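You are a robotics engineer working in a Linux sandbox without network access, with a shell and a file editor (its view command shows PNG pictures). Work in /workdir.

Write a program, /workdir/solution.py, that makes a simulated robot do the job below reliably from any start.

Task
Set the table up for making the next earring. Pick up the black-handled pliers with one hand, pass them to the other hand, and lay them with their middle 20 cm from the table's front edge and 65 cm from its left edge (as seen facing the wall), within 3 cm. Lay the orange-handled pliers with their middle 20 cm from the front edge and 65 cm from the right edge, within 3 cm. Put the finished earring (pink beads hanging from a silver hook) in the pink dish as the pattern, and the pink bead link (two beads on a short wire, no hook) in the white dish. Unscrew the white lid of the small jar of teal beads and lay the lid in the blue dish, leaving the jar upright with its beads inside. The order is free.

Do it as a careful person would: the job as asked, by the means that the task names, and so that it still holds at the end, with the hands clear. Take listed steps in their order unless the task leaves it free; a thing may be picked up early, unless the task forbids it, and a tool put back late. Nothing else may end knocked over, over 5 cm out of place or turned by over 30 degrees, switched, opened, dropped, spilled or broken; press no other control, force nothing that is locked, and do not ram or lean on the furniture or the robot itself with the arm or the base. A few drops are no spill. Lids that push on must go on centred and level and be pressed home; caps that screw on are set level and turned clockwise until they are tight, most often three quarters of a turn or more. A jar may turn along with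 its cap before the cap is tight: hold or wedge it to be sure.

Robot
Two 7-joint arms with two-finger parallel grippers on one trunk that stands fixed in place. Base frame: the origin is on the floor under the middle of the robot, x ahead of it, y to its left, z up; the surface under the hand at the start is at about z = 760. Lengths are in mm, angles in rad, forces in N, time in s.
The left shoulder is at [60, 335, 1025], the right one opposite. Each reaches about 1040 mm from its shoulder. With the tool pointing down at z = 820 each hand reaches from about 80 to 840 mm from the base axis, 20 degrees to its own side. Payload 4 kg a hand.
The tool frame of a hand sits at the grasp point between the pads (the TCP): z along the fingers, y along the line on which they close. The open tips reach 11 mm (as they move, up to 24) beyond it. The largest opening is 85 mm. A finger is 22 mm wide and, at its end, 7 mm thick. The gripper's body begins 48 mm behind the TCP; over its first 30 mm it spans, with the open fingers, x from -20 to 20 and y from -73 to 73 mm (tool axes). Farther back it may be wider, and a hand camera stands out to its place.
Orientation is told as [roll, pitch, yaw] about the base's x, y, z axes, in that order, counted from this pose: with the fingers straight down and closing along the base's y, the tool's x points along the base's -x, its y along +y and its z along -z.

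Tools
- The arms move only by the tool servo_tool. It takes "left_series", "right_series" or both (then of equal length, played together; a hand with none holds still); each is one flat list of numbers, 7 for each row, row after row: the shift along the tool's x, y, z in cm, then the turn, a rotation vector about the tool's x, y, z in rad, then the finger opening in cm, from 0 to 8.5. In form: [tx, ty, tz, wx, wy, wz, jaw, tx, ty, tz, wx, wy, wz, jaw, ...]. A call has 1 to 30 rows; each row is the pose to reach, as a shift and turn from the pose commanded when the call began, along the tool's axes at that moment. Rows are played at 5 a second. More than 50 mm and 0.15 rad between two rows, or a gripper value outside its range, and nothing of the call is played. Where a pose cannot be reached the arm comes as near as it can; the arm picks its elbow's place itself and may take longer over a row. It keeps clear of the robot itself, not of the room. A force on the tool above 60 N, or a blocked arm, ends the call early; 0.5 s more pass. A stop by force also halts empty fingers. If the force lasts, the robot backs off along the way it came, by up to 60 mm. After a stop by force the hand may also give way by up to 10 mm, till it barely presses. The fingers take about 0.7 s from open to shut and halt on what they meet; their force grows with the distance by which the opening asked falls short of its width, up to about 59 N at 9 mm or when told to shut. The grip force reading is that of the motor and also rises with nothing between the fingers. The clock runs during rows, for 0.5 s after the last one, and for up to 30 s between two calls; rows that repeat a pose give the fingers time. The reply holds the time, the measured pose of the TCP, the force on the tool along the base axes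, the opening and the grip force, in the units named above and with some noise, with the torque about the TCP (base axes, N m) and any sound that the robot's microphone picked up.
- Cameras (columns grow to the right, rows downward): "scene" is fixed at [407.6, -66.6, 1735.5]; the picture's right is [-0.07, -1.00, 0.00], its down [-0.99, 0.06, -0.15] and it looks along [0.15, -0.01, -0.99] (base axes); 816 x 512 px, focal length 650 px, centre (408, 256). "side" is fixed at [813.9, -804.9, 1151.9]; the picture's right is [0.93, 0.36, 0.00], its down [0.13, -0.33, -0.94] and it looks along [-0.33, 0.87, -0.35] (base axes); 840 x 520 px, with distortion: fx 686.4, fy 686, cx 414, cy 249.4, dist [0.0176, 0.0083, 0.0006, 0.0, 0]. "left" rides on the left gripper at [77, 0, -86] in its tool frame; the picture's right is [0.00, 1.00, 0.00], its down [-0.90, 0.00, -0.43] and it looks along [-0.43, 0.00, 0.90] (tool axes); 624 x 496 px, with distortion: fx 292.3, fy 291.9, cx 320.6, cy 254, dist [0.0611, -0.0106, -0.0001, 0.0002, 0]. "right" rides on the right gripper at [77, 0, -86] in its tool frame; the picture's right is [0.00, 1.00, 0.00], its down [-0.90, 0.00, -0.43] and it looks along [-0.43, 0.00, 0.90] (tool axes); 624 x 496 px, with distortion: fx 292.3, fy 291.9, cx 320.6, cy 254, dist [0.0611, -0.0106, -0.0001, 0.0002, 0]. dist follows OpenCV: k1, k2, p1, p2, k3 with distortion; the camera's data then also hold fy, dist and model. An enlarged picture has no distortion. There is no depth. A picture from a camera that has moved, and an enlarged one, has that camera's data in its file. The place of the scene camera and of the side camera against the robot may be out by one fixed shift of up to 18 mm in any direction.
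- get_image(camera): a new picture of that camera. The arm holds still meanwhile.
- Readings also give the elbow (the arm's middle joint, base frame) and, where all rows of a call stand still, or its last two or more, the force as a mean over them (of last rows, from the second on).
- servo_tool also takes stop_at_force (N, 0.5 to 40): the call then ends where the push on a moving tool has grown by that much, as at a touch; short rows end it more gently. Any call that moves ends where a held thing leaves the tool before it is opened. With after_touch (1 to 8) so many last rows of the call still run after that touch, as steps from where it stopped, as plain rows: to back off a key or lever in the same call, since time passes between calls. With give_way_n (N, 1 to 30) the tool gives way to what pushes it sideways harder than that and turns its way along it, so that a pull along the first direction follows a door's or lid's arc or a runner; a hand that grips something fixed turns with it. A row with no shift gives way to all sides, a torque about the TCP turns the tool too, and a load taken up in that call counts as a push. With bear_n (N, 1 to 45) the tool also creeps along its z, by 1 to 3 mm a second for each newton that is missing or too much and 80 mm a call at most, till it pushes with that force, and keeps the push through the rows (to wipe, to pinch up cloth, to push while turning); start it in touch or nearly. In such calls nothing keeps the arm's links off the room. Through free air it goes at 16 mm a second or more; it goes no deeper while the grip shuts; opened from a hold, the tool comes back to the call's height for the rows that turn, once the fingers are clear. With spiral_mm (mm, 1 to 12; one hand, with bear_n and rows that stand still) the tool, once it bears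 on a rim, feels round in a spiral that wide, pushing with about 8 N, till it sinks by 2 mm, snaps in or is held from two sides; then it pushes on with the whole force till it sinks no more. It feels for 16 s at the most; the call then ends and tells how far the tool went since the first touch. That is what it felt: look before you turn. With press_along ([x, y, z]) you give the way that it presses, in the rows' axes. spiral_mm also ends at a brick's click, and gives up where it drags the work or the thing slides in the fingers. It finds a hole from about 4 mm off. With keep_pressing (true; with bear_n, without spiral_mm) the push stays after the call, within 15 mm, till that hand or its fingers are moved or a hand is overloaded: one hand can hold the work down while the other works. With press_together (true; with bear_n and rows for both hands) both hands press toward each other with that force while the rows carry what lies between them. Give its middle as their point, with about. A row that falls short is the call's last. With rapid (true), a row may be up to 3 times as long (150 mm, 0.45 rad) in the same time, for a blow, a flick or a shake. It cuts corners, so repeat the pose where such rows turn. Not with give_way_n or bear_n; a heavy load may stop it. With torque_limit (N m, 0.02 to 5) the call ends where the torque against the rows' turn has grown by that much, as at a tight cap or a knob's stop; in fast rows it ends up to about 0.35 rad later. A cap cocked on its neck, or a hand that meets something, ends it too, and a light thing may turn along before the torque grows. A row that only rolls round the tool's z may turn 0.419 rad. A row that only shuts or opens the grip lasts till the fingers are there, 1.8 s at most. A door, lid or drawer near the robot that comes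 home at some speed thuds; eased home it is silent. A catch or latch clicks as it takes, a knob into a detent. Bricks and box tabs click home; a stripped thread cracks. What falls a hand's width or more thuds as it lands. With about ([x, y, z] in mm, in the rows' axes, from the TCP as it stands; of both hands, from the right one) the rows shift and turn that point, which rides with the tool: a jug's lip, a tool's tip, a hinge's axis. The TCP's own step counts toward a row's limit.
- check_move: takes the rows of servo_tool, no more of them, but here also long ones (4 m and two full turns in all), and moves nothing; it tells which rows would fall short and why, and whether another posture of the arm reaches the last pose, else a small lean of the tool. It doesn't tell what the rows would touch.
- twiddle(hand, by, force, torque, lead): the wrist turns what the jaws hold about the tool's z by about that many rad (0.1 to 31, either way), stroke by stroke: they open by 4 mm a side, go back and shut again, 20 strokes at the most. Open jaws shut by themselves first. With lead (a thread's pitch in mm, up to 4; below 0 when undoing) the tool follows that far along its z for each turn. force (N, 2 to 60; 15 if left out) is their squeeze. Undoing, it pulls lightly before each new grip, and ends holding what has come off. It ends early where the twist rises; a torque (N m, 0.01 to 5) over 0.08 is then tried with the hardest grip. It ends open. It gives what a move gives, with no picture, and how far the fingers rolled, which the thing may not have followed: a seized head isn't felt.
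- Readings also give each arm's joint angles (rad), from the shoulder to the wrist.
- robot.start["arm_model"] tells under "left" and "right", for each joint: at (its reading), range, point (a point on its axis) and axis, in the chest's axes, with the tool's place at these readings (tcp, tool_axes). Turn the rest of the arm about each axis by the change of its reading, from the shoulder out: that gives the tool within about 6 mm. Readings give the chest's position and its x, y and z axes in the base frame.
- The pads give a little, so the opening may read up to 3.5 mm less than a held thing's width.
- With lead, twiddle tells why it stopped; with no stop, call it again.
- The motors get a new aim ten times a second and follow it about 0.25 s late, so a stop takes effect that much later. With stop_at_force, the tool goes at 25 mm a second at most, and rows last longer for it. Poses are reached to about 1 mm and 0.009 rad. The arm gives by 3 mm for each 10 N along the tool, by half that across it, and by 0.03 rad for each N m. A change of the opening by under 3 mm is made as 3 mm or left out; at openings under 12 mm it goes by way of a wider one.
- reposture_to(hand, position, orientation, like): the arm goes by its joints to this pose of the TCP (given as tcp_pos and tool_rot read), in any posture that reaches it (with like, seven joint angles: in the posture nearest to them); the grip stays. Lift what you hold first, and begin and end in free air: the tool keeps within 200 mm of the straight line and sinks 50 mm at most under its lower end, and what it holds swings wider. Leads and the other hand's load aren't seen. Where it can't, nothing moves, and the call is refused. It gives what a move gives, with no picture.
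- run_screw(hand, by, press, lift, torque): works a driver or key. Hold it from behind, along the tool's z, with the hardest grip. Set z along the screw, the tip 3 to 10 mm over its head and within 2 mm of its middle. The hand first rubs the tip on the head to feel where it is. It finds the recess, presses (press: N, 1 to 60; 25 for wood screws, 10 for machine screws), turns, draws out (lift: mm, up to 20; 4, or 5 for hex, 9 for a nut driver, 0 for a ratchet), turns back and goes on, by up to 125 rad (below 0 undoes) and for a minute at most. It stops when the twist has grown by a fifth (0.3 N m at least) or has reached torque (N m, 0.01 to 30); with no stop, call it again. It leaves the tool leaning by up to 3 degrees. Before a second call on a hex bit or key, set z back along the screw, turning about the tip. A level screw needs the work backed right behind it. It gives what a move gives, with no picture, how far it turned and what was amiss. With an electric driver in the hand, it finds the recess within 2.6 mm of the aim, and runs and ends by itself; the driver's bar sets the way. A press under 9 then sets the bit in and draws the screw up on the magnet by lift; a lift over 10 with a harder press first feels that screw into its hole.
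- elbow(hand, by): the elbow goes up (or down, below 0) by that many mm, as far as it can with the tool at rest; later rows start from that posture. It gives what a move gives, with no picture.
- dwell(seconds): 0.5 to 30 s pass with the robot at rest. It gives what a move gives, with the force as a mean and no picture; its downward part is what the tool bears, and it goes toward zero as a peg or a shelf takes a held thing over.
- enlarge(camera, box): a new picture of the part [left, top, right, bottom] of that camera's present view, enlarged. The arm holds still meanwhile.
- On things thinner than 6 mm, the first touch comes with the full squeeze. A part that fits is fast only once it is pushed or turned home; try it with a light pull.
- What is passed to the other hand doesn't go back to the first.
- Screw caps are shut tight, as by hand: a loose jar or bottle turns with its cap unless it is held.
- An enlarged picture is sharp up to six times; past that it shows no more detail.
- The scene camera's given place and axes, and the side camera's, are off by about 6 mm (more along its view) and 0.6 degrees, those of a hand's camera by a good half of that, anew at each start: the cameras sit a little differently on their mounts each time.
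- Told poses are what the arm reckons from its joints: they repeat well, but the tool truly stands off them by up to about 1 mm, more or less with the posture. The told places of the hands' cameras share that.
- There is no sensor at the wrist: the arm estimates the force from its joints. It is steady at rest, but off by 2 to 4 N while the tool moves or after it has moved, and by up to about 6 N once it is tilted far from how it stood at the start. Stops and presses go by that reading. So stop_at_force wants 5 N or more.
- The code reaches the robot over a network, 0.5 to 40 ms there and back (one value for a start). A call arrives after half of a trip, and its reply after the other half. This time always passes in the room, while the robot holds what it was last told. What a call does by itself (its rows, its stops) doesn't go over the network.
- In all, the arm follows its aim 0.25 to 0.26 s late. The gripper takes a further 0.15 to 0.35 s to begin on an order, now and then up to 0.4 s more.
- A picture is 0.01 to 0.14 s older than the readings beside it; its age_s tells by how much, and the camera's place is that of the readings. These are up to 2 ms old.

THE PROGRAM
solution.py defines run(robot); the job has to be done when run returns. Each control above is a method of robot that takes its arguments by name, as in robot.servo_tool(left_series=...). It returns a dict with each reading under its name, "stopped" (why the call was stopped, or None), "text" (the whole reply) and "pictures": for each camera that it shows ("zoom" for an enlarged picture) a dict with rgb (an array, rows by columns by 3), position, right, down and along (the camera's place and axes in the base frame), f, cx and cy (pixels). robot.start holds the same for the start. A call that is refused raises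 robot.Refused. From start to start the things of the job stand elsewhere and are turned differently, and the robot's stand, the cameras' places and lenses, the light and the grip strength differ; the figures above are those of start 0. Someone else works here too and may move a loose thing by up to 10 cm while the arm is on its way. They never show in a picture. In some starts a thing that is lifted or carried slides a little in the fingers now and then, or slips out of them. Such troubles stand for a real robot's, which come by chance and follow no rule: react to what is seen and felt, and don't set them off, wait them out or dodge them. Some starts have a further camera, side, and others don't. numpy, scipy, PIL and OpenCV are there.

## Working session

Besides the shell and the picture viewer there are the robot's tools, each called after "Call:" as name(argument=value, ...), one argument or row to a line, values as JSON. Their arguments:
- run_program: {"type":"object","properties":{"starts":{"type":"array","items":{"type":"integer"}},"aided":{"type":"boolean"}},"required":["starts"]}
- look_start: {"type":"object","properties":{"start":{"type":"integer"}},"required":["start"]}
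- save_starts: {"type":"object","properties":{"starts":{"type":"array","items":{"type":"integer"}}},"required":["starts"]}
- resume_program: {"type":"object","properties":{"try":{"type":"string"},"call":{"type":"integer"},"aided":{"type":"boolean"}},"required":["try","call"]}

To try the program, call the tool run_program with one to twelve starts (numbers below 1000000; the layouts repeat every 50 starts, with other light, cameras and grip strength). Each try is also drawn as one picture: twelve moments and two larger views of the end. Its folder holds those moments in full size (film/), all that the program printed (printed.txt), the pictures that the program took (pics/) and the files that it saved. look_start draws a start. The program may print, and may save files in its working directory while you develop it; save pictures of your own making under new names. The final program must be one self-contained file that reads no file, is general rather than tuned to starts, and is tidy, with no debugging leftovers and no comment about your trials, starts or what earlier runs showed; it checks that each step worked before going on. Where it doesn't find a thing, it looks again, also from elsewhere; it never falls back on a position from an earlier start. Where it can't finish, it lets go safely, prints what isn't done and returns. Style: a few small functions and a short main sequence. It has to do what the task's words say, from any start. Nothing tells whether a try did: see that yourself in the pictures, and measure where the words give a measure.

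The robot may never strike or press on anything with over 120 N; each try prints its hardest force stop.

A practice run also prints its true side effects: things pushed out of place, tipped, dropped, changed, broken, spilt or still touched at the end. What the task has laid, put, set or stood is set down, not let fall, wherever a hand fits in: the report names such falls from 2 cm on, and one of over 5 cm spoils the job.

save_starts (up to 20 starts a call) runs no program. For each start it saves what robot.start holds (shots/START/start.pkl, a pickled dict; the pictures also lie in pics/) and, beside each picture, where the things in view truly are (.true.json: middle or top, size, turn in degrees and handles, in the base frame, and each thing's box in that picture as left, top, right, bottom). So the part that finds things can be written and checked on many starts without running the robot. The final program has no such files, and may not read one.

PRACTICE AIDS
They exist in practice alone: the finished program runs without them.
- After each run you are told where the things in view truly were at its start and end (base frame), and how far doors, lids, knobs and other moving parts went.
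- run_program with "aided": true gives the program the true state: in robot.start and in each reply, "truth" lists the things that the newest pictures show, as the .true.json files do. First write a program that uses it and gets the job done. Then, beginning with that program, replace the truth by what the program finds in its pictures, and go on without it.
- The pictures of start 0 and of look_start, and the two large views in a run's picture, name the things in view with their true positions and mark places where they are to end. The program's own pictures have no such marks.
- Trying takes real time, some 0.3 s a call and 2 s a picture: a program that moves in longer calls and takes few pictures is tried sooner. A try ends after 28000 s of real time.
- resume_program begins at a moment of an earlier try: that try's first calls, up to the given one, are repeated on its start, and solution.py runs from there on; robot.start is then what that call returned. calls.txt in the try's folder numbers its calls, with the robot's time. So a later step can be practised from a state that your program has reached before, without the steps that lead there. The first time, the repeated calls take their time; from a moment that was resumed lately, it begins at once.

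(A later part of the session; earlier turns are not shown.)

Call:
run_program(
  starts=[809,1257,3001,3012,3016,3019,3023,3026,3030,3034,3037,3039],
  aided=false,
)

```text
start 809: the program ran to its end; ended at 442 s after 336 calls; force stops 0; side effects: none; picture: runs/037_start809/film.png
truly, at the start (base frame, mm): flat-nose pliers middle [839.0, -14.0, 765.0], turned -90.0 degrees; work table top [750.0, 50.0, 760.0], turned -90.0 degrees; round-nose pliers middle [672.0, -70.0, 766.0], turned -90.0 degrees; sorting dish middle [810.0, -210.0, 772.0], turned -90.0 degrees; bead link middle [794.0, 146.0, 763.0], turned 114.0 degrees; sorting dish middle [547.0, -295.0, 772.0], turned -176.0 degrees; teal bead jar middle [580.0, -190.0, 789.0], turned -90.0 degrees; sorting dish middle [396.0, -24.0, 772.0], turned 101.0 degrees; jar lid middle [580.0, -190.0, 815.0], turned -90.0 degrees; ear hook middle [705.0, 126.0, 761.0], turned -29.0 degrees; ear hook middle [693.0, 205.0, 761.0], turned -35.0 degrees; ear hook middle [721.0, 100.0, 761.0], turned -5.0 degrees; ear hook middle [720.0, 95.0, 761.0], turned -92.0 degrees; head pin middle [681.0, 263.0, 761.0], turned 174.0 degrees; head pin middle [685.0, 266.0, 761.0], turned 178.0 degrees; head pin middle [689.0, 263.0, 761.0], turned -178.0 degrees
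truly, at the end (base frame, mm): flat-nose pliers middle [557.0, 157.0, 765.0], turned 51.0 degrees; work table top [750.0, 50.0, 760.0], turned -90.0 degrees; round-nose pliers middle [550.0, -45.0, 766.0], turned 22.0 degrees; sorting dish middle [810.0, -210.0, 772.0], turned -90.0 degrees; bead link middle [547.0, -295.0, 767.0], turned 44.0 degrees; sorting dish middle [547.0, -295.0, 772.0], turned -176.0 degrees; teal bead jar middle [579.0, -186.0, 789.0], turned -75.0 degrees; sorting dish middle [396.0, -23.0, 772.0], turned 101.0 degrees; kitchen scale tare button middle [624.0, 615.0, 779.0], slid to -0.0 (shut 0.0, open 2.0); sponge middle [680.0, -480.0, 776.0]; water jug middle [730.0, -625.0, 832.0], turned -70.0 degrees; kitchen scale middle [710.0, 670.0, 769.0], turned -90.0 degrees; brass bangle middle [720.0, -370.0, 762.0], turned -90.0 degrees
truly, parts that move: kitchen scale tare button slides from 0 (shut) to 2 (open) mm: -0 at the start, -0 to -0 on the way, -0 at the end; round-nose pliers handle turns from 0 (shut) to 15 (open) degrees: -0 at the start, -0 to -0 on the way, -0 at the end; cleaner start key slides from 0 (shut) to 2 (open) mm: -0 at the start, -0 to -0 on the way, -0 at the end; bead drop turns from -125 (shut) to 125 (open) degrees: -101.7 at the start, -101.7 to 39.7 on the way, 6.7 at the end; hook eye turns from 0 (shut) to 70 (open) degrees: -0 at the start, -0 to -0 on the way, -0 at the end; flat-nose pliers handle turns from 0 (shut) to 24 (open) degrees: -0 at the start, -0 to -0 on the way, -0 at the end; pin end turns from 0 (shut) to 85 (open) degrees: 0 at the start, 0 to 0 on the way, 0 at the end; pin end turns from 0 (shut) to 85 (open) degrees: 0 at the start, 0 to 0 on the way, 0 at the end
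trouble: stopped in row 5 (left hand): the held thing left the tool; 
trouble: the fingers closed on nothing

start 1257: the program ran to its end; ended at 400 s after 314 calls; force stops 0; side effects: none; picture: runs/037_start1257/film.png
truly, at the start (base frame, mm): flat-nose pliers middle [739.0, 86.0, 765.0], turned -90.0 degrees; work table top [650.0, 150.0, 760.0], turned -90.0 degrees; round-nose pliers middle [662.0, 32.0, 766.0], turned -90.0 degrees; bead earring middle [910.0, 265.0, 761.0], turned -48.0 degrees; sorting dish middle [710.0, -110.0, 772.0], turned -90.0 degrees; bead link middle [694.0, 246.0, 763.0], turned 114.0 degrees; sorting dish middle [438.0, -184.0, 772.0], turned 7.0 degrees; teal bead jar middle [480.0, -90.0, 789.0], turned -90.0 degrees; sorting dish middle [453.0, 181.0, 772.0], turned -7.0 degrees; jar lid middle [480.0, -90.0, 815.0], turned -90.0 degrees; ear hook middle [605.0, 226.0, 761.0], turned -29.0 degrees; steel bangle middle [650.0, -185.0, 762.0], turned -90.0 degrees; ear hook middle [593.0, 305.0, 761.0], turned -35.0 degrees; brass bangle middle [620.0, -270.0, 762.0], turned -90.0 degrees; round-nose pliers handle middle [636.0, 28.0, 766.0], turned to -0.0 degrees (shut 0.0, open 15.0); ear hook middle [633.0, 287.0, 761.0], turned -151.0 degrees
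truly, at the end (base frame, mm): flat-nose pliers middle [427.0, 249.0, 765.0], turned -144.0 degrees; work table top [650.0, 150.0, 760.0], turned -90.0 degrees; round-nose pliers middle [455.0, 50.0, 766.0], turned -100.0 degrees; bead earring middle [719.0, -109.0, 765.0], turned -39.0 degrees; sorting dish middle [710.0, -110.0, 772.0], turned -90.0 degrees; bead link middle [438.0, -184.0, 767.0], turned 13.0 degrees; sorting dish middle [438.0, -184.0, 772.0], turned 7.0 degrees; teal bead jar middle [482.0, -91.0, 789.0], turned -89.0 degrees; sorting dish middle [451.0, 180.0, 772.0], turned -7.0 degrees; water jug middle [630.0, -525.0, 832.0], turned -70.0 degrees; sponge middle [580.0, -380.0, 776.0]; head pin middle [568.0, 364.0, 761.0], turned 160.0 degrees; head pin middle [572.0, 364.0, 761.0], turned 164.0 degrees; head pin middle [576.0, 363.0, 761.0], turned 169.0 degrees; head pin middle [581.0, 363.0, 761.0], turned 174.0 degrees; head pin middle [585.0, 366.0, 761.0], turned 178.0 degrees
truly, parts that move: round-nose pliers handle turns from 0 (shut) to 15 (open) degrees: -0 at the start, -0 to -0 on the way, -0 at the end; kitchen scale tare button slides from 0 (shut) to 2 (open) mm: -0 at the start, -0 to -0 on the way, -0 at the end; cleaner start key slides from 0 (shut) to 2 (open) mm: -0 at the start, -0 to -0 on the way, -0 at the end; cleaner time key slides from 0 (shut) to 2 (open) mm: -0 at the start, -0 to -0 on the way, -0 at the end; bead drop turns from -125 (shut) to 125 (open) degrees: -101.7 at the start, -125 to -101.7 on the way, -124.5 at the end; flat-nose pliers handle turns from 0 (shut) to 24 (open) degrees: -0 at the start, -0 to -0 on the way, -0 at the end

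start 3001: the program ran to its end; ended at 463 s after 334 calls; force stops 0; side effects: none; picture: runs/037_start3001/film.png
truly, at the start (base frame, mm): flat-nose pliers middle [739.0, 86.0, 765.0], turned -90.0 degrees; work table top [650.0, 150.0, 760.0], turned -90.0 degrees; round-nose pliers middle [658.0, 74.0, 766.0], turned -90.0 degrees; sorting dish middle [521.0, -198.0, 772.0], turned 88.0 degrees; bead link middle [694.0, 246.0, 763.0], turned 114.0 degrees; sorting dish middle [573.0, -14.0, 772.0], turned 175.0 degrees; teal bead jar middle [480.0, -90.0, 789.0], turned -90.0 degrees; sorting dish middle [435.0, 249.0, 772.0], turned -96.0 degrees; jar lid middle [480.0, -90.0, 815.0], turned -90.0 degrees; ear hook middle [605.0, 226.0, 761.0], turned -29.0 degrees; ear hook middle [620.0, 195.0, 761.0], turned -92.0 degrees; ear hook middle [621.0, 169.0, 761.0], turned 9.0 degrees; ear hook middle [593.0, 305.0, 761.0], turned -35.0 degrees; ear hook middle [620.0, 169.0, 761.0], turned -166.0 degrees; ear hook middle [637.0, 291.0, 761.0], turned -1.0 degrees; head pin middle [589.0, 363.0, 761.0], turned -178.0 degrees
truly, at the end (base frame, mm): flat-nose pliers middle [450.0, 270.0, 765.0], turned 141.0 degrees; work table top [650.0, 150.0, 760.0], turned -90.0 degrees; round-nose pliers middle [455.0, 49.0, 766.0], turned -100.0 degrees; bead earring middle [525.0, -195.0, 768.0], turned 70.0 degrees; sorting dish middle [521.0, -198.0, 772.0], turned 88.0 degrees; bead link middle [573.0, -14.0, 767.0], turned 44.0 degrees; sorting dish middle [573.0, -14.0, 772.0], turned 175.0 degrees; teal bead jar middle [483.0, -94.0, 789.0], turned -75.0 degrees; sorting dish middle [398.0, 225.0, 772.0], turned -96.0 degrees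; water jug middle [630.0, -525.0, 832.0], turned -70.0 degrees; kitchen scale tare button middle [524.0, 715.0, 779.0], slid to -0.0 (shut 0.0, open 2.0); sponge middle [580.0, -380.0, 776.0]; kitchen scale middle [610.0, 770.0, 769.0], turned -90.0 degrees; brass bangle middle [620.0, -270.0, 762.0], turned -90.0 degrees; bead drop middle [539.0, -204.0, 768.0], turned to -1.3 degrees (shut -125.0, open 125.0); flat-nose pliers handle middle [484.0, 251.0, 764.0], turned to -0.0 degrees (shut 0.0, open 24.0)
truly, parts that move: kitchen scale tare button slides from 0 (shut) to 2 (open) mm: -0 at the start, -0 to -0 on the way, -0 at the end; cleaner start key slides from 0 (shut) to 2 (open) mm: -0 at the start, -0 to -0 on the way, -0 at the end; flat-nose pliers handle turns from 0 (shut) to 24 (open) degrees: -0 at the start, -0 to -0 on the way, -0 at the end; bead drop turns from -125 (shut) to 125 (open) degrees: -101.7 at the start, -101.7 to -1.3 on the way, -1.3 at the end; round-nose pliers handle turns from 0 (shut) to 15 (open) degrees: -0 at the start, -0 to -0 on the way, -0 at the end; cleaner lid turns from 0 (shut) to 100 (open) degrees: -0 at the start, -0 to -0 on the way, -0 at the end
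trouble: stopped in row 4 (left hand): the held thing left the tool;

start 3012: the program ran to its end; ended at 509 s after 386 calls; force stops 0; side effects: none; picture: runs/037_start3012/film.png
truly, at the start (base frame, mm): flat-nose pliers middle [789.0, -14.0, 765.0], turned -90.0 degrees; work table top [700.0, 50.0, 760.0], turned -90.0 degrees; round-nose pliers middle [644.0, -42.0, 766.0], turned -90.0 degrees; bead earring middle [580.0, 51.0, 761.0], turned 169.0 degrees; sorting dish middle [760.0, -210.0, 772.0], turned -90.0 degrees; bead link middle [744.0, 146.0, 763.0], turned 114.0 degrees; sorting dish middle [473.0, -290.0, 772.0], turned 64.0 degrees; teal bead jar middle [530.0, -190.0, 789.0], turned -90.0 degrees; sorting dish middle [387.0, 133.0, 772.0], turned -70.0 degrees; jar lid middle [530.0, -190.0, 815.0], turned -90.0 degrees; bead drop middle [594.0, 55.0, 763.0], turned to -101.7 degrees (shut -125.0, open 125.0); brass bangle middle [670.0, -370.0, 762.0], turned -90.0 degrees; steel bangle middle [700.0, -285.0, 762.0], turned -90.0 degrees; round-nose pliers handle middle [618.0, -46.0, 766.0], turned to -0.0 degrees (shut 0.0, open 15.0); sponge middle [630.0, -480.0, 776.0]; gift box lid middle [820.0, -310.0, 781.0], turned -90.0 degrees
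truly, at the end (base frame, mm): flat-nose pliers middle [501.0, 160.0, 765.0], turned 79.0 degrees; work table top [700.0, 50.0, 760.0], turned -90.0 degrees; round-nose pliers middle [505.0, -56.0, 766.0], turned -132.0 degrees; bead earring middle [749.0, -213.0, 765.0], turned 152.0 degrees; sorting dish middle [760.0, -210.0, 772.0], turned -90.0 degrees; bead link middle [470.0, -291.0, 767.0], turned 27.0 degrees; sorting dish middle [473.0, -290.0, 772.0], turned 64.0 degrees; teal bead jar middle [529.0, -186.0, 789.0], turned -89.0 degrees; sorting dish middle [386.0, 134.0, 772.0], turned -70.0 degrees; kitchen scale tare button middle [574.0, 615.0, 779.0], slid to -0.0 (shut 0.0, open 2.0); sponge middle [630.0, -480.0, 776.0]; water jug middle [680.0, -625.0, 832.0], turned -70.0 degrees; kitchen scale middle [660.0, 670.0, 769.0], turned -90.0 degrees; brass bangle middle [670.0, -370.0, 762.0], turned -90.0 degrees; steel bangle middle [700.0, -285.0, 762.0], turned -90.0 degrees
truly, parts that move: bead drop turns from -125 (shut) to 125 (open) degrees: -101.7 at the start, -125 to -101.7 on the way, -123.2 at the end; round-nose pliers handle turns from 0 (shut) to 15 (open) degrees: -0 at the start, -0 to -0 on the way, -0 at the end; kitchen scale tare button slides from 0 (shut) to 2 (open) mm: -0 at the start, -0 to -0 on the way, -0 at the end; cleaner start key slides from 0 (shut) to 2 (open) mm: -0 at the start, -0 to -0 on the way, -0 at the end; flat-nose pliers handle turns from 0 (shut) to 24 (open) degrees: -0 at the start, -0 to -0 on the way, -0 at the end; pin end turns from 0 (shut) to 85 (open) degrees: -0 at the start, -0 to -0 on the way, -0 at the end; pin end turns from 0 (shut) to 85 (open) degrees: 0 at the start, 0 to 0 on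 the way, 0 at the end; hook eye turns from 0 (shut) to 70 (open) degrees: -0 at the start, -0 to -0 on the way, -0 at the end
trouble: a pose is out of reach
trouble: the fingers closed on nothing

start 3016: the program ran to its end; ended at 368 s after 289 calls; force stops 0; side effects: none; picture: runs/037_start3016/film.png
truly, at the start (base frame, mm): flat-nose pliers middle [839.0, 86.0, 765.0], turned -90.0 degrees; work table top [750.0, 150.0, 760.0], turned -90.0 degrees; round-nose pliers middle [712.0, 65.0, 766.0], turned -90.0 degrees; bead earring middle [934.0, 108.0, 761.0], turned -169.0 degrees; sorting dish middle [717.0, -95.0, 772.0], turned -86.0 degrees; bead link middle [794.0, 246.0, 763.0], turned 114.0 degrees; sorting dish middle [554.0, -172.0, 772.0], turned -89.0 degrees; teal bead jar middle [580.0, -90.0, 789.0], turned -90.0 degrees; sorting dish middle [509.0, 313.0, 772.0], turned -119.0 degrees; jar lid middle [580.0, -90.0, 815.0], turned -90.0 degrees; round-nose pliers handle middle [686.0, 61.0, 766.0], turned to -0.0 degrees (shut 0.0, open 15.0); steel bangle middle [750.0, -185.0, 762.0], turned -90.0 degrees; brass bangle middle [720.0, -270.0, 762.0], turned -90.0 degrees
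truly, at the end (base frame, mm): flat-nose pliers middle [563.0, 260.0, 765.0], turned 66.0 degrees; work table top [750.0, 150.0, 760.0], turned -90.0 degrees; round-nose pliers middle [556.0, 50.0, 766.0], turned -101.0 degrees; bead earring middle [719.0, -92.0, 765.0], turned 49.0 degrees; sorting dish middle [717.0, -95.0, 772.0], turned -86.0 degrees; bead link middle [553.0, -174.0, 767.0], turned 48.0 degrees; sorting dish middle [554.0, -172.0, 772.0], turned -89.0 degrees; teal bead jar middle [583.0, -92.0, 789.0], turned -91.0 degrees; sorting dish middle [509.0, 311.0, 772.0], turned -119.0 degrees; kitchen scale tare button middle [624.0, 715.0, 779.0], slid to -0.0 (shut 0.0, open 2.0); water jug middle [730.0, -525.0, 832.0], turned -70.0 degrees; sponge middle [680.0, -380.0, 776.0]; jar lid middle [507.0, 310.0, 770.0], turned 125.0 degrees; kitchen scale middle [710.0, 770.0, 769.0], turned -90.0 degrees; brass bangle middle [720.0, -270.0, 762.0], turned -90.0 degrees
truly, parts that move: round-nose pliers handle turns from 0 (shut) to 15 (open) degrees: -0 at the start, -0 to -0 on the way, -0 at the end; kitchen scale tare button slides from 0 (shut) to 2 (open) mm: -0 at the start, -0 to -0 on the way, -0 at the end; cleaner start key slides from 0 (shut) to 2 (open) mm: -0 at the start, -0 to -0 on the way, -0 at the end; flat-nose pliers handle turns from 0 (shut) to 24 (open) degrees: -0 at the start, -0 to -0 on the way, -0 at the end; bead drop turns from -125 (shut) to 125 (open) degrees: -101.7 at the start, -101.7 to 9.5 on the way, -2.6 at the end

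start 3019: the program ran to its end; ended at 436 s after 336 calls; force stops 0; side effects: none; picture: runs/037_start3019/film.png
truly, at the start (base frame, mm): flat-nose pliers middle [739.0, 36.0, 765.0], turned -90.0 degrees; work table top [650.0, 100.0, 760.0], turned -90.0 degrees; round-nose pliers middle [570.0, -17.0, 766.0], turned -90.0 degrees; sorting dish middle [889.0, -283.0, 772.0], turned -7.0 degrees; bead link middle [694.0, 196.0, 763.0], turned 114.0 degrees; sorting dish middle [600.0, -150.0, 772.0], turned -90.0 degrees; teal bead jar middle [480.0, -140.0, 789.0], turned -90.0 degrees; sorting dish middle [469.0, 191.0, 772.0], turned 95.0 degrees; jar lid middle [480.0, -140.0, 815.0], turned -90.0 degrees; ear hook middle [605.0, 176.0, 761.0], turned -29.0 degrees; ear hook middle [620.0, 145.0, 761.0], turned -92.0 degrees; ear hook middle [593.0, 255.0, 761.0], turned -35.0 degrees; ear hook middle [620.0, 119.0, 761.0], turned -166.0 degrees; head pin middle [568.0, 314.0, 761.0], turned 160.0 degrees; head pin middle [576.0, 313.0, 761.0], turned 169.0 degrees; head pin middle [593.0, 314.0, 761.0], turned -174.0 degrees
truly, at the end (base frame, mm): flat-nose pliers middle [429.0, 199.0, 765.0], turned -129.0 degrees; work table top [650.0, 100.0, 760.0], turned -90.0 degrees; round-nose pliers middle [454.0, -1.0, 766.0], turned -99.0 degrees; sorting dish middle [889.0, -283.0, 772.0], turned -7.0 degrees; bead link middle [603.0, -147.0, 767.0], turned 61.0 degrees; sorting dish middle [600.0, -150.0, 772.0], turned -90.0 degrees; teal bead jar middle [481.0, -141.0, 789.0], turned -90.0 degrees; sorting dish middle [479.0, 153.0, 772.0], turned 97.0 degrees; sponge middle [580.0, -430.0, 776.0]; water jug middle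 [630.0, -575.0, 832.0], turned -70.0 degrees; brass bangle middle [620.0, -320.0, 762.0], turned -90.0 degrees; head pin middle [568.0, 314.0, 761.0], turned 160.0 degrees; steel bangle middle [650.0, -235.0, 762.0], turned -90.0 degrees; cleaner start key middle [786.0, -466.0, 802.0], slid to -0.0 (shut 0.0, open 2.0); cleaner time key middle [786.0, -394.0, 802.0], slid to -0.0 (shut 0.0, open 2.0); flat-nose pliers handle middle [449.0, 233.0, 764.0], turned to -0.0 degrees (shut 0.0, open 24.0)
truly, parts that move: round-nose pliers handle turns from 0 (shut) to 15 (open) degrees: -0 at the start, -0 to -0 on the way, -0 at the end; kitchen scale tare button slides from 0 (shut) to 2 (open) mm: -0 at the start, -0 to -0 on the way, -0 at the end; cleaner start key slides from 0 (shut) to 2 (open) mm: -0 at the start, -0 to -0 on the way, -0 at the end; cleaner time key slides from 0 (shut) to 2 (open) mm: -0 at the start, -0 to -0 on the way, -0 at the end; flat-nose pliers handle turns from 0 (shut) to 24 (open) degrees: -0 at the start, -0 to -0 on the way, -0 at the end; bead drop turns from -125 (shut) to 125 (open) degrees: -101.7 at the start, -125 to -96.8 on the way, -124.8 at the end; cleaner lid turns from 0 (shut) to 100 (open) degrees: -0 at the start, -0 to -0 on the way, -0 at the end
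trouble: stopped in row 4 (right hand): the held thing left the tool;

start 3023: the program ran to its end; ended at 394 s after 294 calls; force stops 0; side effects: none; picture: runs/037_start3023/film.png
truly, at the start (base frame, mm): flat-nose pliers middle [789.0, 36.0, 765.0], turned -90.0 degrees; work table top [700.0, 100.0, 760.0], turned -90.0 degrees; round-nose pliers middle [635.0, 24.0, 766.0], turned -90.0 degrees; sorting dish middle [760.0, -160.0, 772.0], turned -90.0 degrees; bead link middle [744.0, 196.0, 763.0], turned 114.0 degrees; sorting dish middle [618.0, -133.0, 772.0], turned -173.0 degrees; teal bead jar middle [530.0, -140.0, 789.0], turned -90.0 degrees; sorting dish middle [514.0, 90.0, 772.0], turned 93.0 degrees; jar lid middle [530.0, -140.0, 815.0], turned -90.0 degrees; brass bangle middle [670.0, -320.0, 762.0], turned -90.0 degrees; steel bangle middle [700.0, -235.0, 762.0], turned -90.0 degrees; ear hook middle [655.0, 176.0, 761.0], turned -29.0 degrees; ear hook middle [671.0, 150.0, 761.0], turned -5.0 degrees; ear hook middle [670.0, 145.0, 761.0], turned -92.0 degrees; ear hook middle [642.0, 255.0, 761.0], turned -35.0 degrees; ear hook middle [671.0, 120.0, 761.0], turned 9.0 degrees
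truly, at the end (base frame, mm): flat-nose pliers middle [504.0, 211.0, 765.0], turned 66.0 degrees; work table top [700.0, 100.0, 760.0], turned -90.0 degrees; round-nose pliers middle [503.0, -5.0, 766.0], turned -148.0 degrees; sorting dish middle [760.0, -160.0, 772.0], turned -90.0 degrees; bead link middle [620.0, -132.0, 767.0], turned 47.0 degrees; sorting dish middle [618.0, -133.0, 772.0], turned -173.0 degrees; teal bead jar middle [529.0, -137.0, 789.0], turned -90.0 degrees; sorting dish middle [513.0, 90.0, 772.0], turned 93.0 degrees; kitchen scale tare button middle [574.0, 665.0, 779.0], slid to -0.0 (shut 0.0, open 2.0); sponge middle [630.0, -430.0, 776.0]; water jug middle [680.0, -575.0, 832.0], turned -70.0 degrees; kitchen scale middle [660.0, 720.0, 769.0], turned -90.0 degrees; brass bangle middle [670.0, -320.0, 762.0], turned -90.0 degrees
truly, parts that move: round-nose pliers handle turns from 0 (shut) to 15 (open) degrees: -0 at the start, -0 to -0 on the way, -0 at the end; kitchen scale tare button slides from 0 (shut) to 2 (open) mm: -0 at the start, -0 to -0 on the way, -0 at the end; cleaner time key slides from 0 (shut) to 2 (open) mm: -0 at the start, -0 to -0 on the way, -0 at the end; cleaner start key slides from 0 (shut) to 2 (open) mm: -0 at the start, -0 to -0 on the way, -0 at the end; flat-nose pliers handle turns from 0 (shut) to 24 (open) degrees: -0 at the start, -0 to -0 on the way, -0 at the end; bead drop turns from -125 (shut) to 125 (open) degrees: -101.7 at the start, -125 to -93.9 on the way, -123.8 at the end; bottom right findings cabinet drawer slides from 0 (shut) to 117 (open) mm: 0 at the start, 0 to 0 on the way, 0 at the end; pin end turns from 0 (shut) to 85 (open) degrees: 0 at the start, 0 to 0 on the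 way, 0 at the end

start 3026: the program ran to its end; ended at 381 s after 301 calls; force stops 0; side effects: none; picture: runs/037_start3026/film.png
truly, at the start (base frame, mm): flat-nose pliers middle [839.0, 36.0, 765.0], turned -90.0 degrees; work table top [750.0, 100.0, 760.0], turned -90.0 degrees; round-nose pliers middle [719.0, 23.0, 766.0], turned -90.0 degrees; sorting dish middle [810.0, -160.0, 772.0], turned -90.0 degrees; bead link middle [794.0, 196.0, 763.0], turned 114.0 degrees; sorting dish middle [700.0, -109.0, 772.0], turned 85.0 degrees; teal bead jar middle [580.0, -140.0, 789.0], turned -90.0 degrees; sorting dish middle [579.0, 0.0, 772.0], turned -141.0 degrees; jar lid middle [580.0, -140.0, 815.0], turned -90.0 degrees; head pin middle [668.0, 314.0, 761.0], turned 160.0 degrees; head pin middle [672.0, 314.0, 761.0], turned 164.0 degrees; ear hook middle [693.0, 255.0, 761.0], turned -35.0 degrees; head pin middle [676.0, 313.0, 761.0], turned 169.0 degrees; head pin middle [681.0, 313.0, 761.0], turned 174.0 degrees; head pin middle [685.0, 316.0, 761.0], turned 178.0 degrees; head pin middle [689.0, 313.0, 761.0], turned -178.0 degrees
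truly, at the end (base frame, mm): flat-nose pliers middle [554.0, 212.0, 765.0], turned 66.0 degrees; work table top [750.0, 100.0, 760.0], turned -90.0 degrees; round-nose pliers middle [554.0, -7.0, 766.0], turned -113.0 degrees; sorting dish middle [810.0, -160.0, 772.0], turned -90.0 degrees; bead link middle [703.0, -106.0, 767.0], turned 54.0 degrees; sorting dish middle [700.0, -109.0, 772.0], turned 85.0 degrees; teal bead jar middle [580.0, -137.0, 789.0], turned -89.0 degrees; sorting dish middle [617.0, 2.0, 772.0], turned -141.0 degrees; sponge middle [680.0, -430.0, 776.0]; water jug middle [730.0, -575.0, 832.0], turned -70.0 degrees; brass bangle middle [720.0, -320.0, 762.0], turned -90.0 degrees; head pin middle [668.0, 314.0, 761.0], turned 160.0 degrees; head pin middle [672.0, 314.0, 761.0], turned 164.0 degrees
truly, parts that move: kitchen scale tare button slides from 0 (shut) to 2 (open) mm: -0 at the start, -0 to -0 on the way, -0 at the end; cleaner start key slides from 0 (shut) to 2 (open) mm: -0 at the start, -0 to -0 on the way, -0 at the end; cleaner time key slides from 0 (shut) to 2 (open) mm: -0 at the start, -0 to -0 on the way, -0 at the end; pin end turns from 0 (shut) to 85 (open) degrees: -0 at the start, -0 to -0 on the way, 0 at the end; round-nose pliers handle turns from 0 (shut) to 15 (open) degrees: -0 at the start, -0 to -0 on the way, -0 at the end; bead drop turns from -125 (shut) to 125 (open) degrees: -101.7 at the start, -125 to -98.8 on the way, -124.1 at the end; pin end turns from 0 (shut) to 85 (open) degrees: 0 at the start, 0 to 0 on the way, 0 at the end; pin end turns from 0 (shut) to 85 (open) degrees: 0 at the start, 0 to 0 on the way, 0 at the end

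start 3030: the program ran to its end; ended at 398 s after 298 calls; force stops 0; side effects: none; picture: runs/037_start3030/film.png
truly, at the start (base frame, mm): flat-nose pliers middle [739.0, 36.0, 765.0], turned -90.0 degrees; work table top [650.0, 100.0, 760.0], turned -90.0 degrees; round-nose pliers middle [608.0, -20.0, 766.0], turned -90.0 degrees; bead earring middle [779.0, 147.0, 761.0], turned 142.0 degrees; sorting dish middle [710.0, -160.0, 772.0], turned -90.0 degrees; bead link middle [694.0, 196.0, 763.0], turned 114.0 degrees; sorting dish middle [424.0, -232.0, 772.0], turned -116.0 degrees; teal bead jar middle [480.0, -140.0, 789.0], turned -90.0 degrees; sorting dish middle [356.0, 75.0, 772.0], turned 176.0 degrees; jar lid middle [480.0, -140.0, 815.0], turned -90.0 degrees; steel bangle middle [650.0, -235.0, 762.0], turned -90.0 degrees; brass bangle middle [620.0, -320.0, 762.0], turned -90.0 degrees; round-nose pliers handle middle [582.0, -24.0, 766.0], turned to -0.0 degrees (shut 0.0, open 15.0); sponge middle [580.0, -430.0, 776.0]; gift box lid middle [770.0, -260.0, 781.0], turned -90.0 degrees; gift box middle [770.0, -260.0, 773.0], turned -90.0 degrees
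truly, at the end (base frame, mm): flat-nose pliers middle [449.0, 211.0, 765.0], turned 81.0 degrees; work table top [650.0, 100.0, 760.0], turned -90.0 degrees; round-nose pliers middle [456.0, -5.0, 766.0], turned -133.0 degrees; sorting dish middle [710.0, -160.0, 772.0], turned -90.0 degrees; bead link middle [424.0, -232.0, 767.0], turned 60.0 degrees; sorting dish middle [424.0, -232.0, 772.0], turned -116.0 degrees; teal bead jar middle [478.0, -136.0, 789.0], turned -74.0 degrees; sorting dish middle [356.0, 76.0, 772.0], turned 176.0 degrees; kitchen scale tare button middle [524.0, 665.0, 779.0], slid to -0.0 (shut 0.0, open 2.0); water jug middle [630.0, -575.0, 832.0], turned -70.0 degrees; sponge middle [580.0, -430.0, 776.0]; kitchen scale middle [610.0, 720.0, 769.0], turned -90.0 degrees; brass bangle middle [620.0, -320.0, 762.0], turned -90.0 degrees; steel bangle middle [650.0, -235.0, 762.0], turned -90.0 degrees; teardrop pendant mould middle [750.0, 630.0, 764.0], turned -90.0 degrees; cleaner start key middle [786.0, -466.0, 802.0], slid to -0.0 (shut 0.0, open 2.0)
truly, parts that move: round-nose pliers handle turns from 0 (shut) to 15 (open) degrees: -0 at the start, -0 to -0 on the way, -0 at the end; kitchen scale tare button slides from 0 (shut) to 2 (open) mm: -0 at the start, -0 to -0 on the way, -0 at the end; cleaner start key slides from 0 (shut) to 2 (open) mm: -0 at the start, -0 to -0 on the way, -0 at the end; flat-nose pliers handle turns from 0 (shut) to 24 (open) degrees: -0 at the start, -0 to -0 on the way, -0 at the end; bead drop turns from -125 (shut) to 125 (open) degrees: -101.7 at the start, -125 to -101 on the way, -124.8 at the end; pin end turns from 0 (shut) to 85 (open) degrees: 0 at the start, 0 to 0 on the way,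 0 at the end; resin lamp key slides from 0 (shut) to 2 (open) mm: -0 at the start, -0 to -0 on the way, -0 at the end

start 3034: the program ran to its end; ended at 396 s after 293 calls; force stops 0; side effects: none; picture: runs/037_start3034/film.png
truly, at the start (base frame, mm): flat-nose pliers middle [739.0, -14.0, 765.0], turned -90.0 degrees; work table top [650.0, 50.0, 760.0], turned -90.0 degrees; round-nose pliers middle [576.0, -45.0, 766.0], turned -90.0 degrees; bead earring middle [636.0, -124.0, 761.0], turned 80.0 degrees; sorting dish middle [525.0, -315.0, 772.0], turned -105.0 degrees; bead link middle [694.0, 146.0, 763.0], turned 114.0 degrees; sorting dish middle [399.0, -313.0, 772.0], turned 125.0 degrees; teal bead jar middle [480.0, -190.0, 789.0], turned -90.0 degrees; sorting dish middle [566.0, -174.0, 772.0], turned -174.0 degrees; jar lid middle [480.0, -190.0, 815.0], turned -90.0 degrees; steel bangle middle [650.0, -285.0, 762.0], turned -90.0 degrees; brass bangle middle [620.0, -370.0, 762.0], turned -90.0 degrees; ear hook middle [605.0, 126.0, 761.0], turned -29.0 degrees; ear hook middle [593.0, 205.0, 761.0], turned -35.0 degrees; ear hook middle [621.0, 100.0, 761.0], turned -5.0 degrees; ear hook middle [620.0, 95.0, 761.0], turned -92.0 degrees
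truly, at the end (base frame, mm): flat-nose pliers middle [453.0, 160.0, 765.0], turned 66.0 degrees; work table top [650.0, 50.0, 760.0], turned -90.0 degrees; round-nose pliers middle [455.0, -50.0, 766.0], turned -87.0 degrees; sorting dish middle [522.0, -316.0, 772.0], turned -104.0 degrees; bead link middle [397.0, -315.0, 767.0], turned 17.0 degrees; sorting dish middle [399.0, -313.0, 772.0], turned 125.0 degrees; teal bead jar middle [479.0, -188.0, 789.0], turned -90.0 degrees; sorting dish middle [565.0, -174.0, 772.0], turned -174.0 degrees; kitchen scale tare button middle [524.0, 615.0, 779.0], slid to -0.0 (shut 0.0, open 2.0); sponge middle [580.0, -480.0, 776.0]; bead drop middle [517.0, -317.0, 767.0], turned to -124.8 degrees (shut -125.0, open 125.0); water jug middle [630.0, -625.0, 832.0], turned -70.0 degrees; kitchen scale middle [610.0, 670.0, 769.0], turned -90.0 degrees; brass bangle middle [620.0, -370.0, 762.0], turned -90.0 degrees; steel bangle middle [650.0, -285.0, 762.0], turned -90.0 degrees; jar lid middle [563.0, -175.0, 770.0], turned -68.0 degrees
truly, parts that move: bead drop turns from -125 (shut) to 125 (open) degrees: -101.7 at the start, -125 to -101.7 on the way, -124.8 at the end; kitchen scale tare button slides from 0 (shut) to 2 (open) mm: -0 at the start, -0 to -0 on the way, -0 at the end; round-nose pliers handle turns from 0 (shut) to 15 (open) degrees: -0 at the start, -0 to -0 on the way, -0 at the end; cleaner start key slides from 0 (shut) to 2 (open) mm: -0 at the start, -0 to -0 on the way, -0 at the end; flat-nose pliers handle turns from 0 (shut) to 24 (open) degrees: -0 at the start, -0 to -0 on the way, -0 at the end

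start 3037: the program ran to its end; ended at 377 s after 306 calls; force stops 0; side effects: none; picture: runs/037_start3037/film.png
truly, at the start (base frame, mm): flat-nose pliers middle [839.0, 86.0, 765.0], turned -90.0 degrees; work table top [750.0, 150.0, 760.0], turned -90.0 degrees; round-nose pliers middle [750.0, 33.0, 766.0], turned -90.0 degrees; sorting dish middle [810.0, -110.0, 772.0], turned -90.0 degrees; bead link middle [794.0, 246.0, 763.0], turned 114.0 degrees; sorting dish middle [487.0, -111.0, 772.0], turned 114.0 degrees; teal bead jar middle [580.0, -90.0, 789.0], turned -90.0 degrees; sorting dish middle [513.0, 185.0, 772.0], turned -36.0 degrees; jar lid middle [580.0, -90.0, 815.0], turned -90.0 degrees; steel bangle middle [750.0, -185.0, 762.0], turned -90.0 degrees; brass bangle middle [720.0, -270.0, 762.0], turned -90.0 degrees; ear hook middle [705.0, 226.0, 761.0], turned -29.0 degrees; round-nose pliers handle middle [724.0, 29.0, 766.0], turned to -0.0 degrees (shut 0.0, open 15.0); ear hook middle [721.0, 200.0, 761.0], turned -5.0 degrees; sponge middle [680.0, -380.0, 776.0]; ear hook middle [720.0, 195.0, 761.0], turned -92.0 degrees
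truly, at the end (base frame, mm): flat-nose pliers middle [566.0, 267.0, 765.0], turned 66.0 degrees; work table top [750.0, 150.0, 760.0], turned -90.0 degrees; round-nose pliers middle [554.0, 53.0, 766.0], turned -54.0 degrees; sorting dish middle [810.0, -110.0, 772.0], turned -90.0 degrees; bead link middle [487.0, -113.0, 767.0], turned 35.0 degrees; sorting dish middle [487.0, -111.0, 772.0], turned 114.0 degrees; teal bead jar middle [581.0, -92.0, 789.0], turned -90.0 degrees; sorting dish middle [511.0, 185.0, 772.0], turned -36.0 degrees; kitchen scale tare button middle [624.0, 715.0, 779.0], slid to -0.0 (shut 0.0, open 2.0); water jug middle [730.0, -525.0, 832.0], turned -70.0 degrees; sponge middle [680.0, -380.0, 776.0]; kitchen scale middle [710.0, 770.0, 769.0], turned -90.0 degrees; brass bangle middle [720.0, -270.0, 762.0], turned -90.0 degrees
truly, parts that move: round-nose pliers handle turns from 0 (shut) to 15 (open) degrees: -0 at the start, -0 to -0 on the way, -0 at the end; kitchen scale tare button slides from 0 (shut) to 2 (open) mm: -0 at the start, -0 to -0 on the way, -0 at the end; cleaner start key slides from 0 (shut) to 2 (open) mm: -0 at the start, -0 to -0 on the way, -0 at the end; bead drop turns from -125 (shut) to 125 (open) degrees: -101.7 at the start, -125 to -95.5 on the way, -123 at the end; flat-nose pliers handle turns from 0 (shut) to 24 (open) degrees: -0 at the start, -0 to -0 on the way, -0 at the end; phone side button slides from 0 (shut) to 1 (open) mm: -0 at the start, -0 to -0 on the way, -0 at the end; pin end turns from 0 (shut) to 85 (open) degrees: 0 at the start, 0 to 0 on the way, 0 at the end
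trouble: the fingers closed on nothing

start 3039: the program ran to its end; ended at 361 s after 292 calls; force stops 0; side effects: none; picture: runs/037_start3039/film.png
truly, at the start (base frame, mm): flat-nose pliers middle [789.0, 36.0, 765.0], turned -90.0 degrees; work table top [700.0, 100.0, 760.0], turned -90.0 degrees; round-nose pliers middle [712.0, -9.0, 766.0], turned -90.0 degrees; bead earring middle [575.0, 206.0, 761.0], turned -131.0 degrees; sorting dish middle [579.0, -273.0, 772.0], turned -78.0 degrees; bead link middle [744.0, 196.0, 763.0], turned 114.0 degrees; sorting dish middle [650.0, -150.0, 772.0], turned -90.0 degrees; teal bead jar middle [530.0, -140.0, 789.0], turned -90.0 degrees; sorting dish middle [411.0, 56.0, 772.0], turned -159.0 degrees; jar lid middle [530.0, -140.0, 815.0], turned -90.0 degrees; bead drop middle [577.0, 220.0, 763.0], turned to -101.7 degrees (shut -125.0, open 125.0); brass bangle middle [670.0, -320.0, 762.0], turned -90.0 degrees; steel bangle middle [700.0, -235.0, 762.0], turned -90.0 degrees; ear hook middle [655.0, 176.0, 761.0], turned -29.0 degrees; sponge middle [630.0, -430.0, 776.0]; ear hook middle [671.0, 150.0, 761.0], turned -5.0 degrees
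truly, at the end (base frame, mm): flat-nose pliers middle [504.0, 212.0, 765.0], turned 65.0 degrees; work table top [700.0, 100.0, 760.0], turned -90.0 degrees; round-nose pliers middle [508.0, 2.0, 766.0], turned -71.0 degrees; bead earring middle [571.0, -277.0, 765.0], turned 168.0 degrees; sorting dish middle [579.0, -273.0, 772.0], turned -78.0 degrees; bead link middle [649.0, -150.0, 767.0], turned 29.0 degrees; sorting dish middle [650.0, -150.0, 772.0], turned -90.0 degrees; teal bead jar middle [529.0, -137.0, 789.0], turned -87.0 degrees; sorting dish middle [411.0, 55.0, 772.0], turned -159.0 degrees; kitchen scale tare button middle [574.0, 665.0, 779.0], slid to -0.0 (shut 0.0, open 2.0); sponge middle [630.0, -430.0, 776.0]; water jug middle [680.0, -575.0, 832.0], turned -70.0 degrees; bead drop middle [583.0, -276.0, 767.0], turned to -124.8 degrees (shut -125.0, open 125.0); kitchen scale middle [660.0, 720.0, 769.0], turned -90.0 degrees; brass bangle middle [670.0, -320.0, 762.0], turned -90.0 degrees; head pin middle [618.0, 314.0, 761.0], turned 160.0 degrees
truly, parts that move: bead drop turns from -125 (shut) to 125 (open) degrees: -101.7 at the start, -125 to -100.7 on the way, -124.8 at the end; kitchen scale tare button slides from 0 (shut) to 2 (open) mm: -0 at the start, -0 to -0 on the way, -0 at the end; cleaner start key slides from 0 (shut) to 2 (open) mm: -0 at the start, -0 to -0 on the way, -0 at the end; pin end turns from 0 (shut) to 85 (open) degrees: -0 at the start, -0 to -0 on the way, -0 at the end; round-nose pliers handle turns from 0 (shut) to 15 (open) degrees: -0 at the start, -0 to -0 on the way, -0 at the end; flat-nose pliers handle turns from 0 (shut) to 24 (open) degrees: -0 at the start, -0 to -0 on the way, -0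 at the end
```

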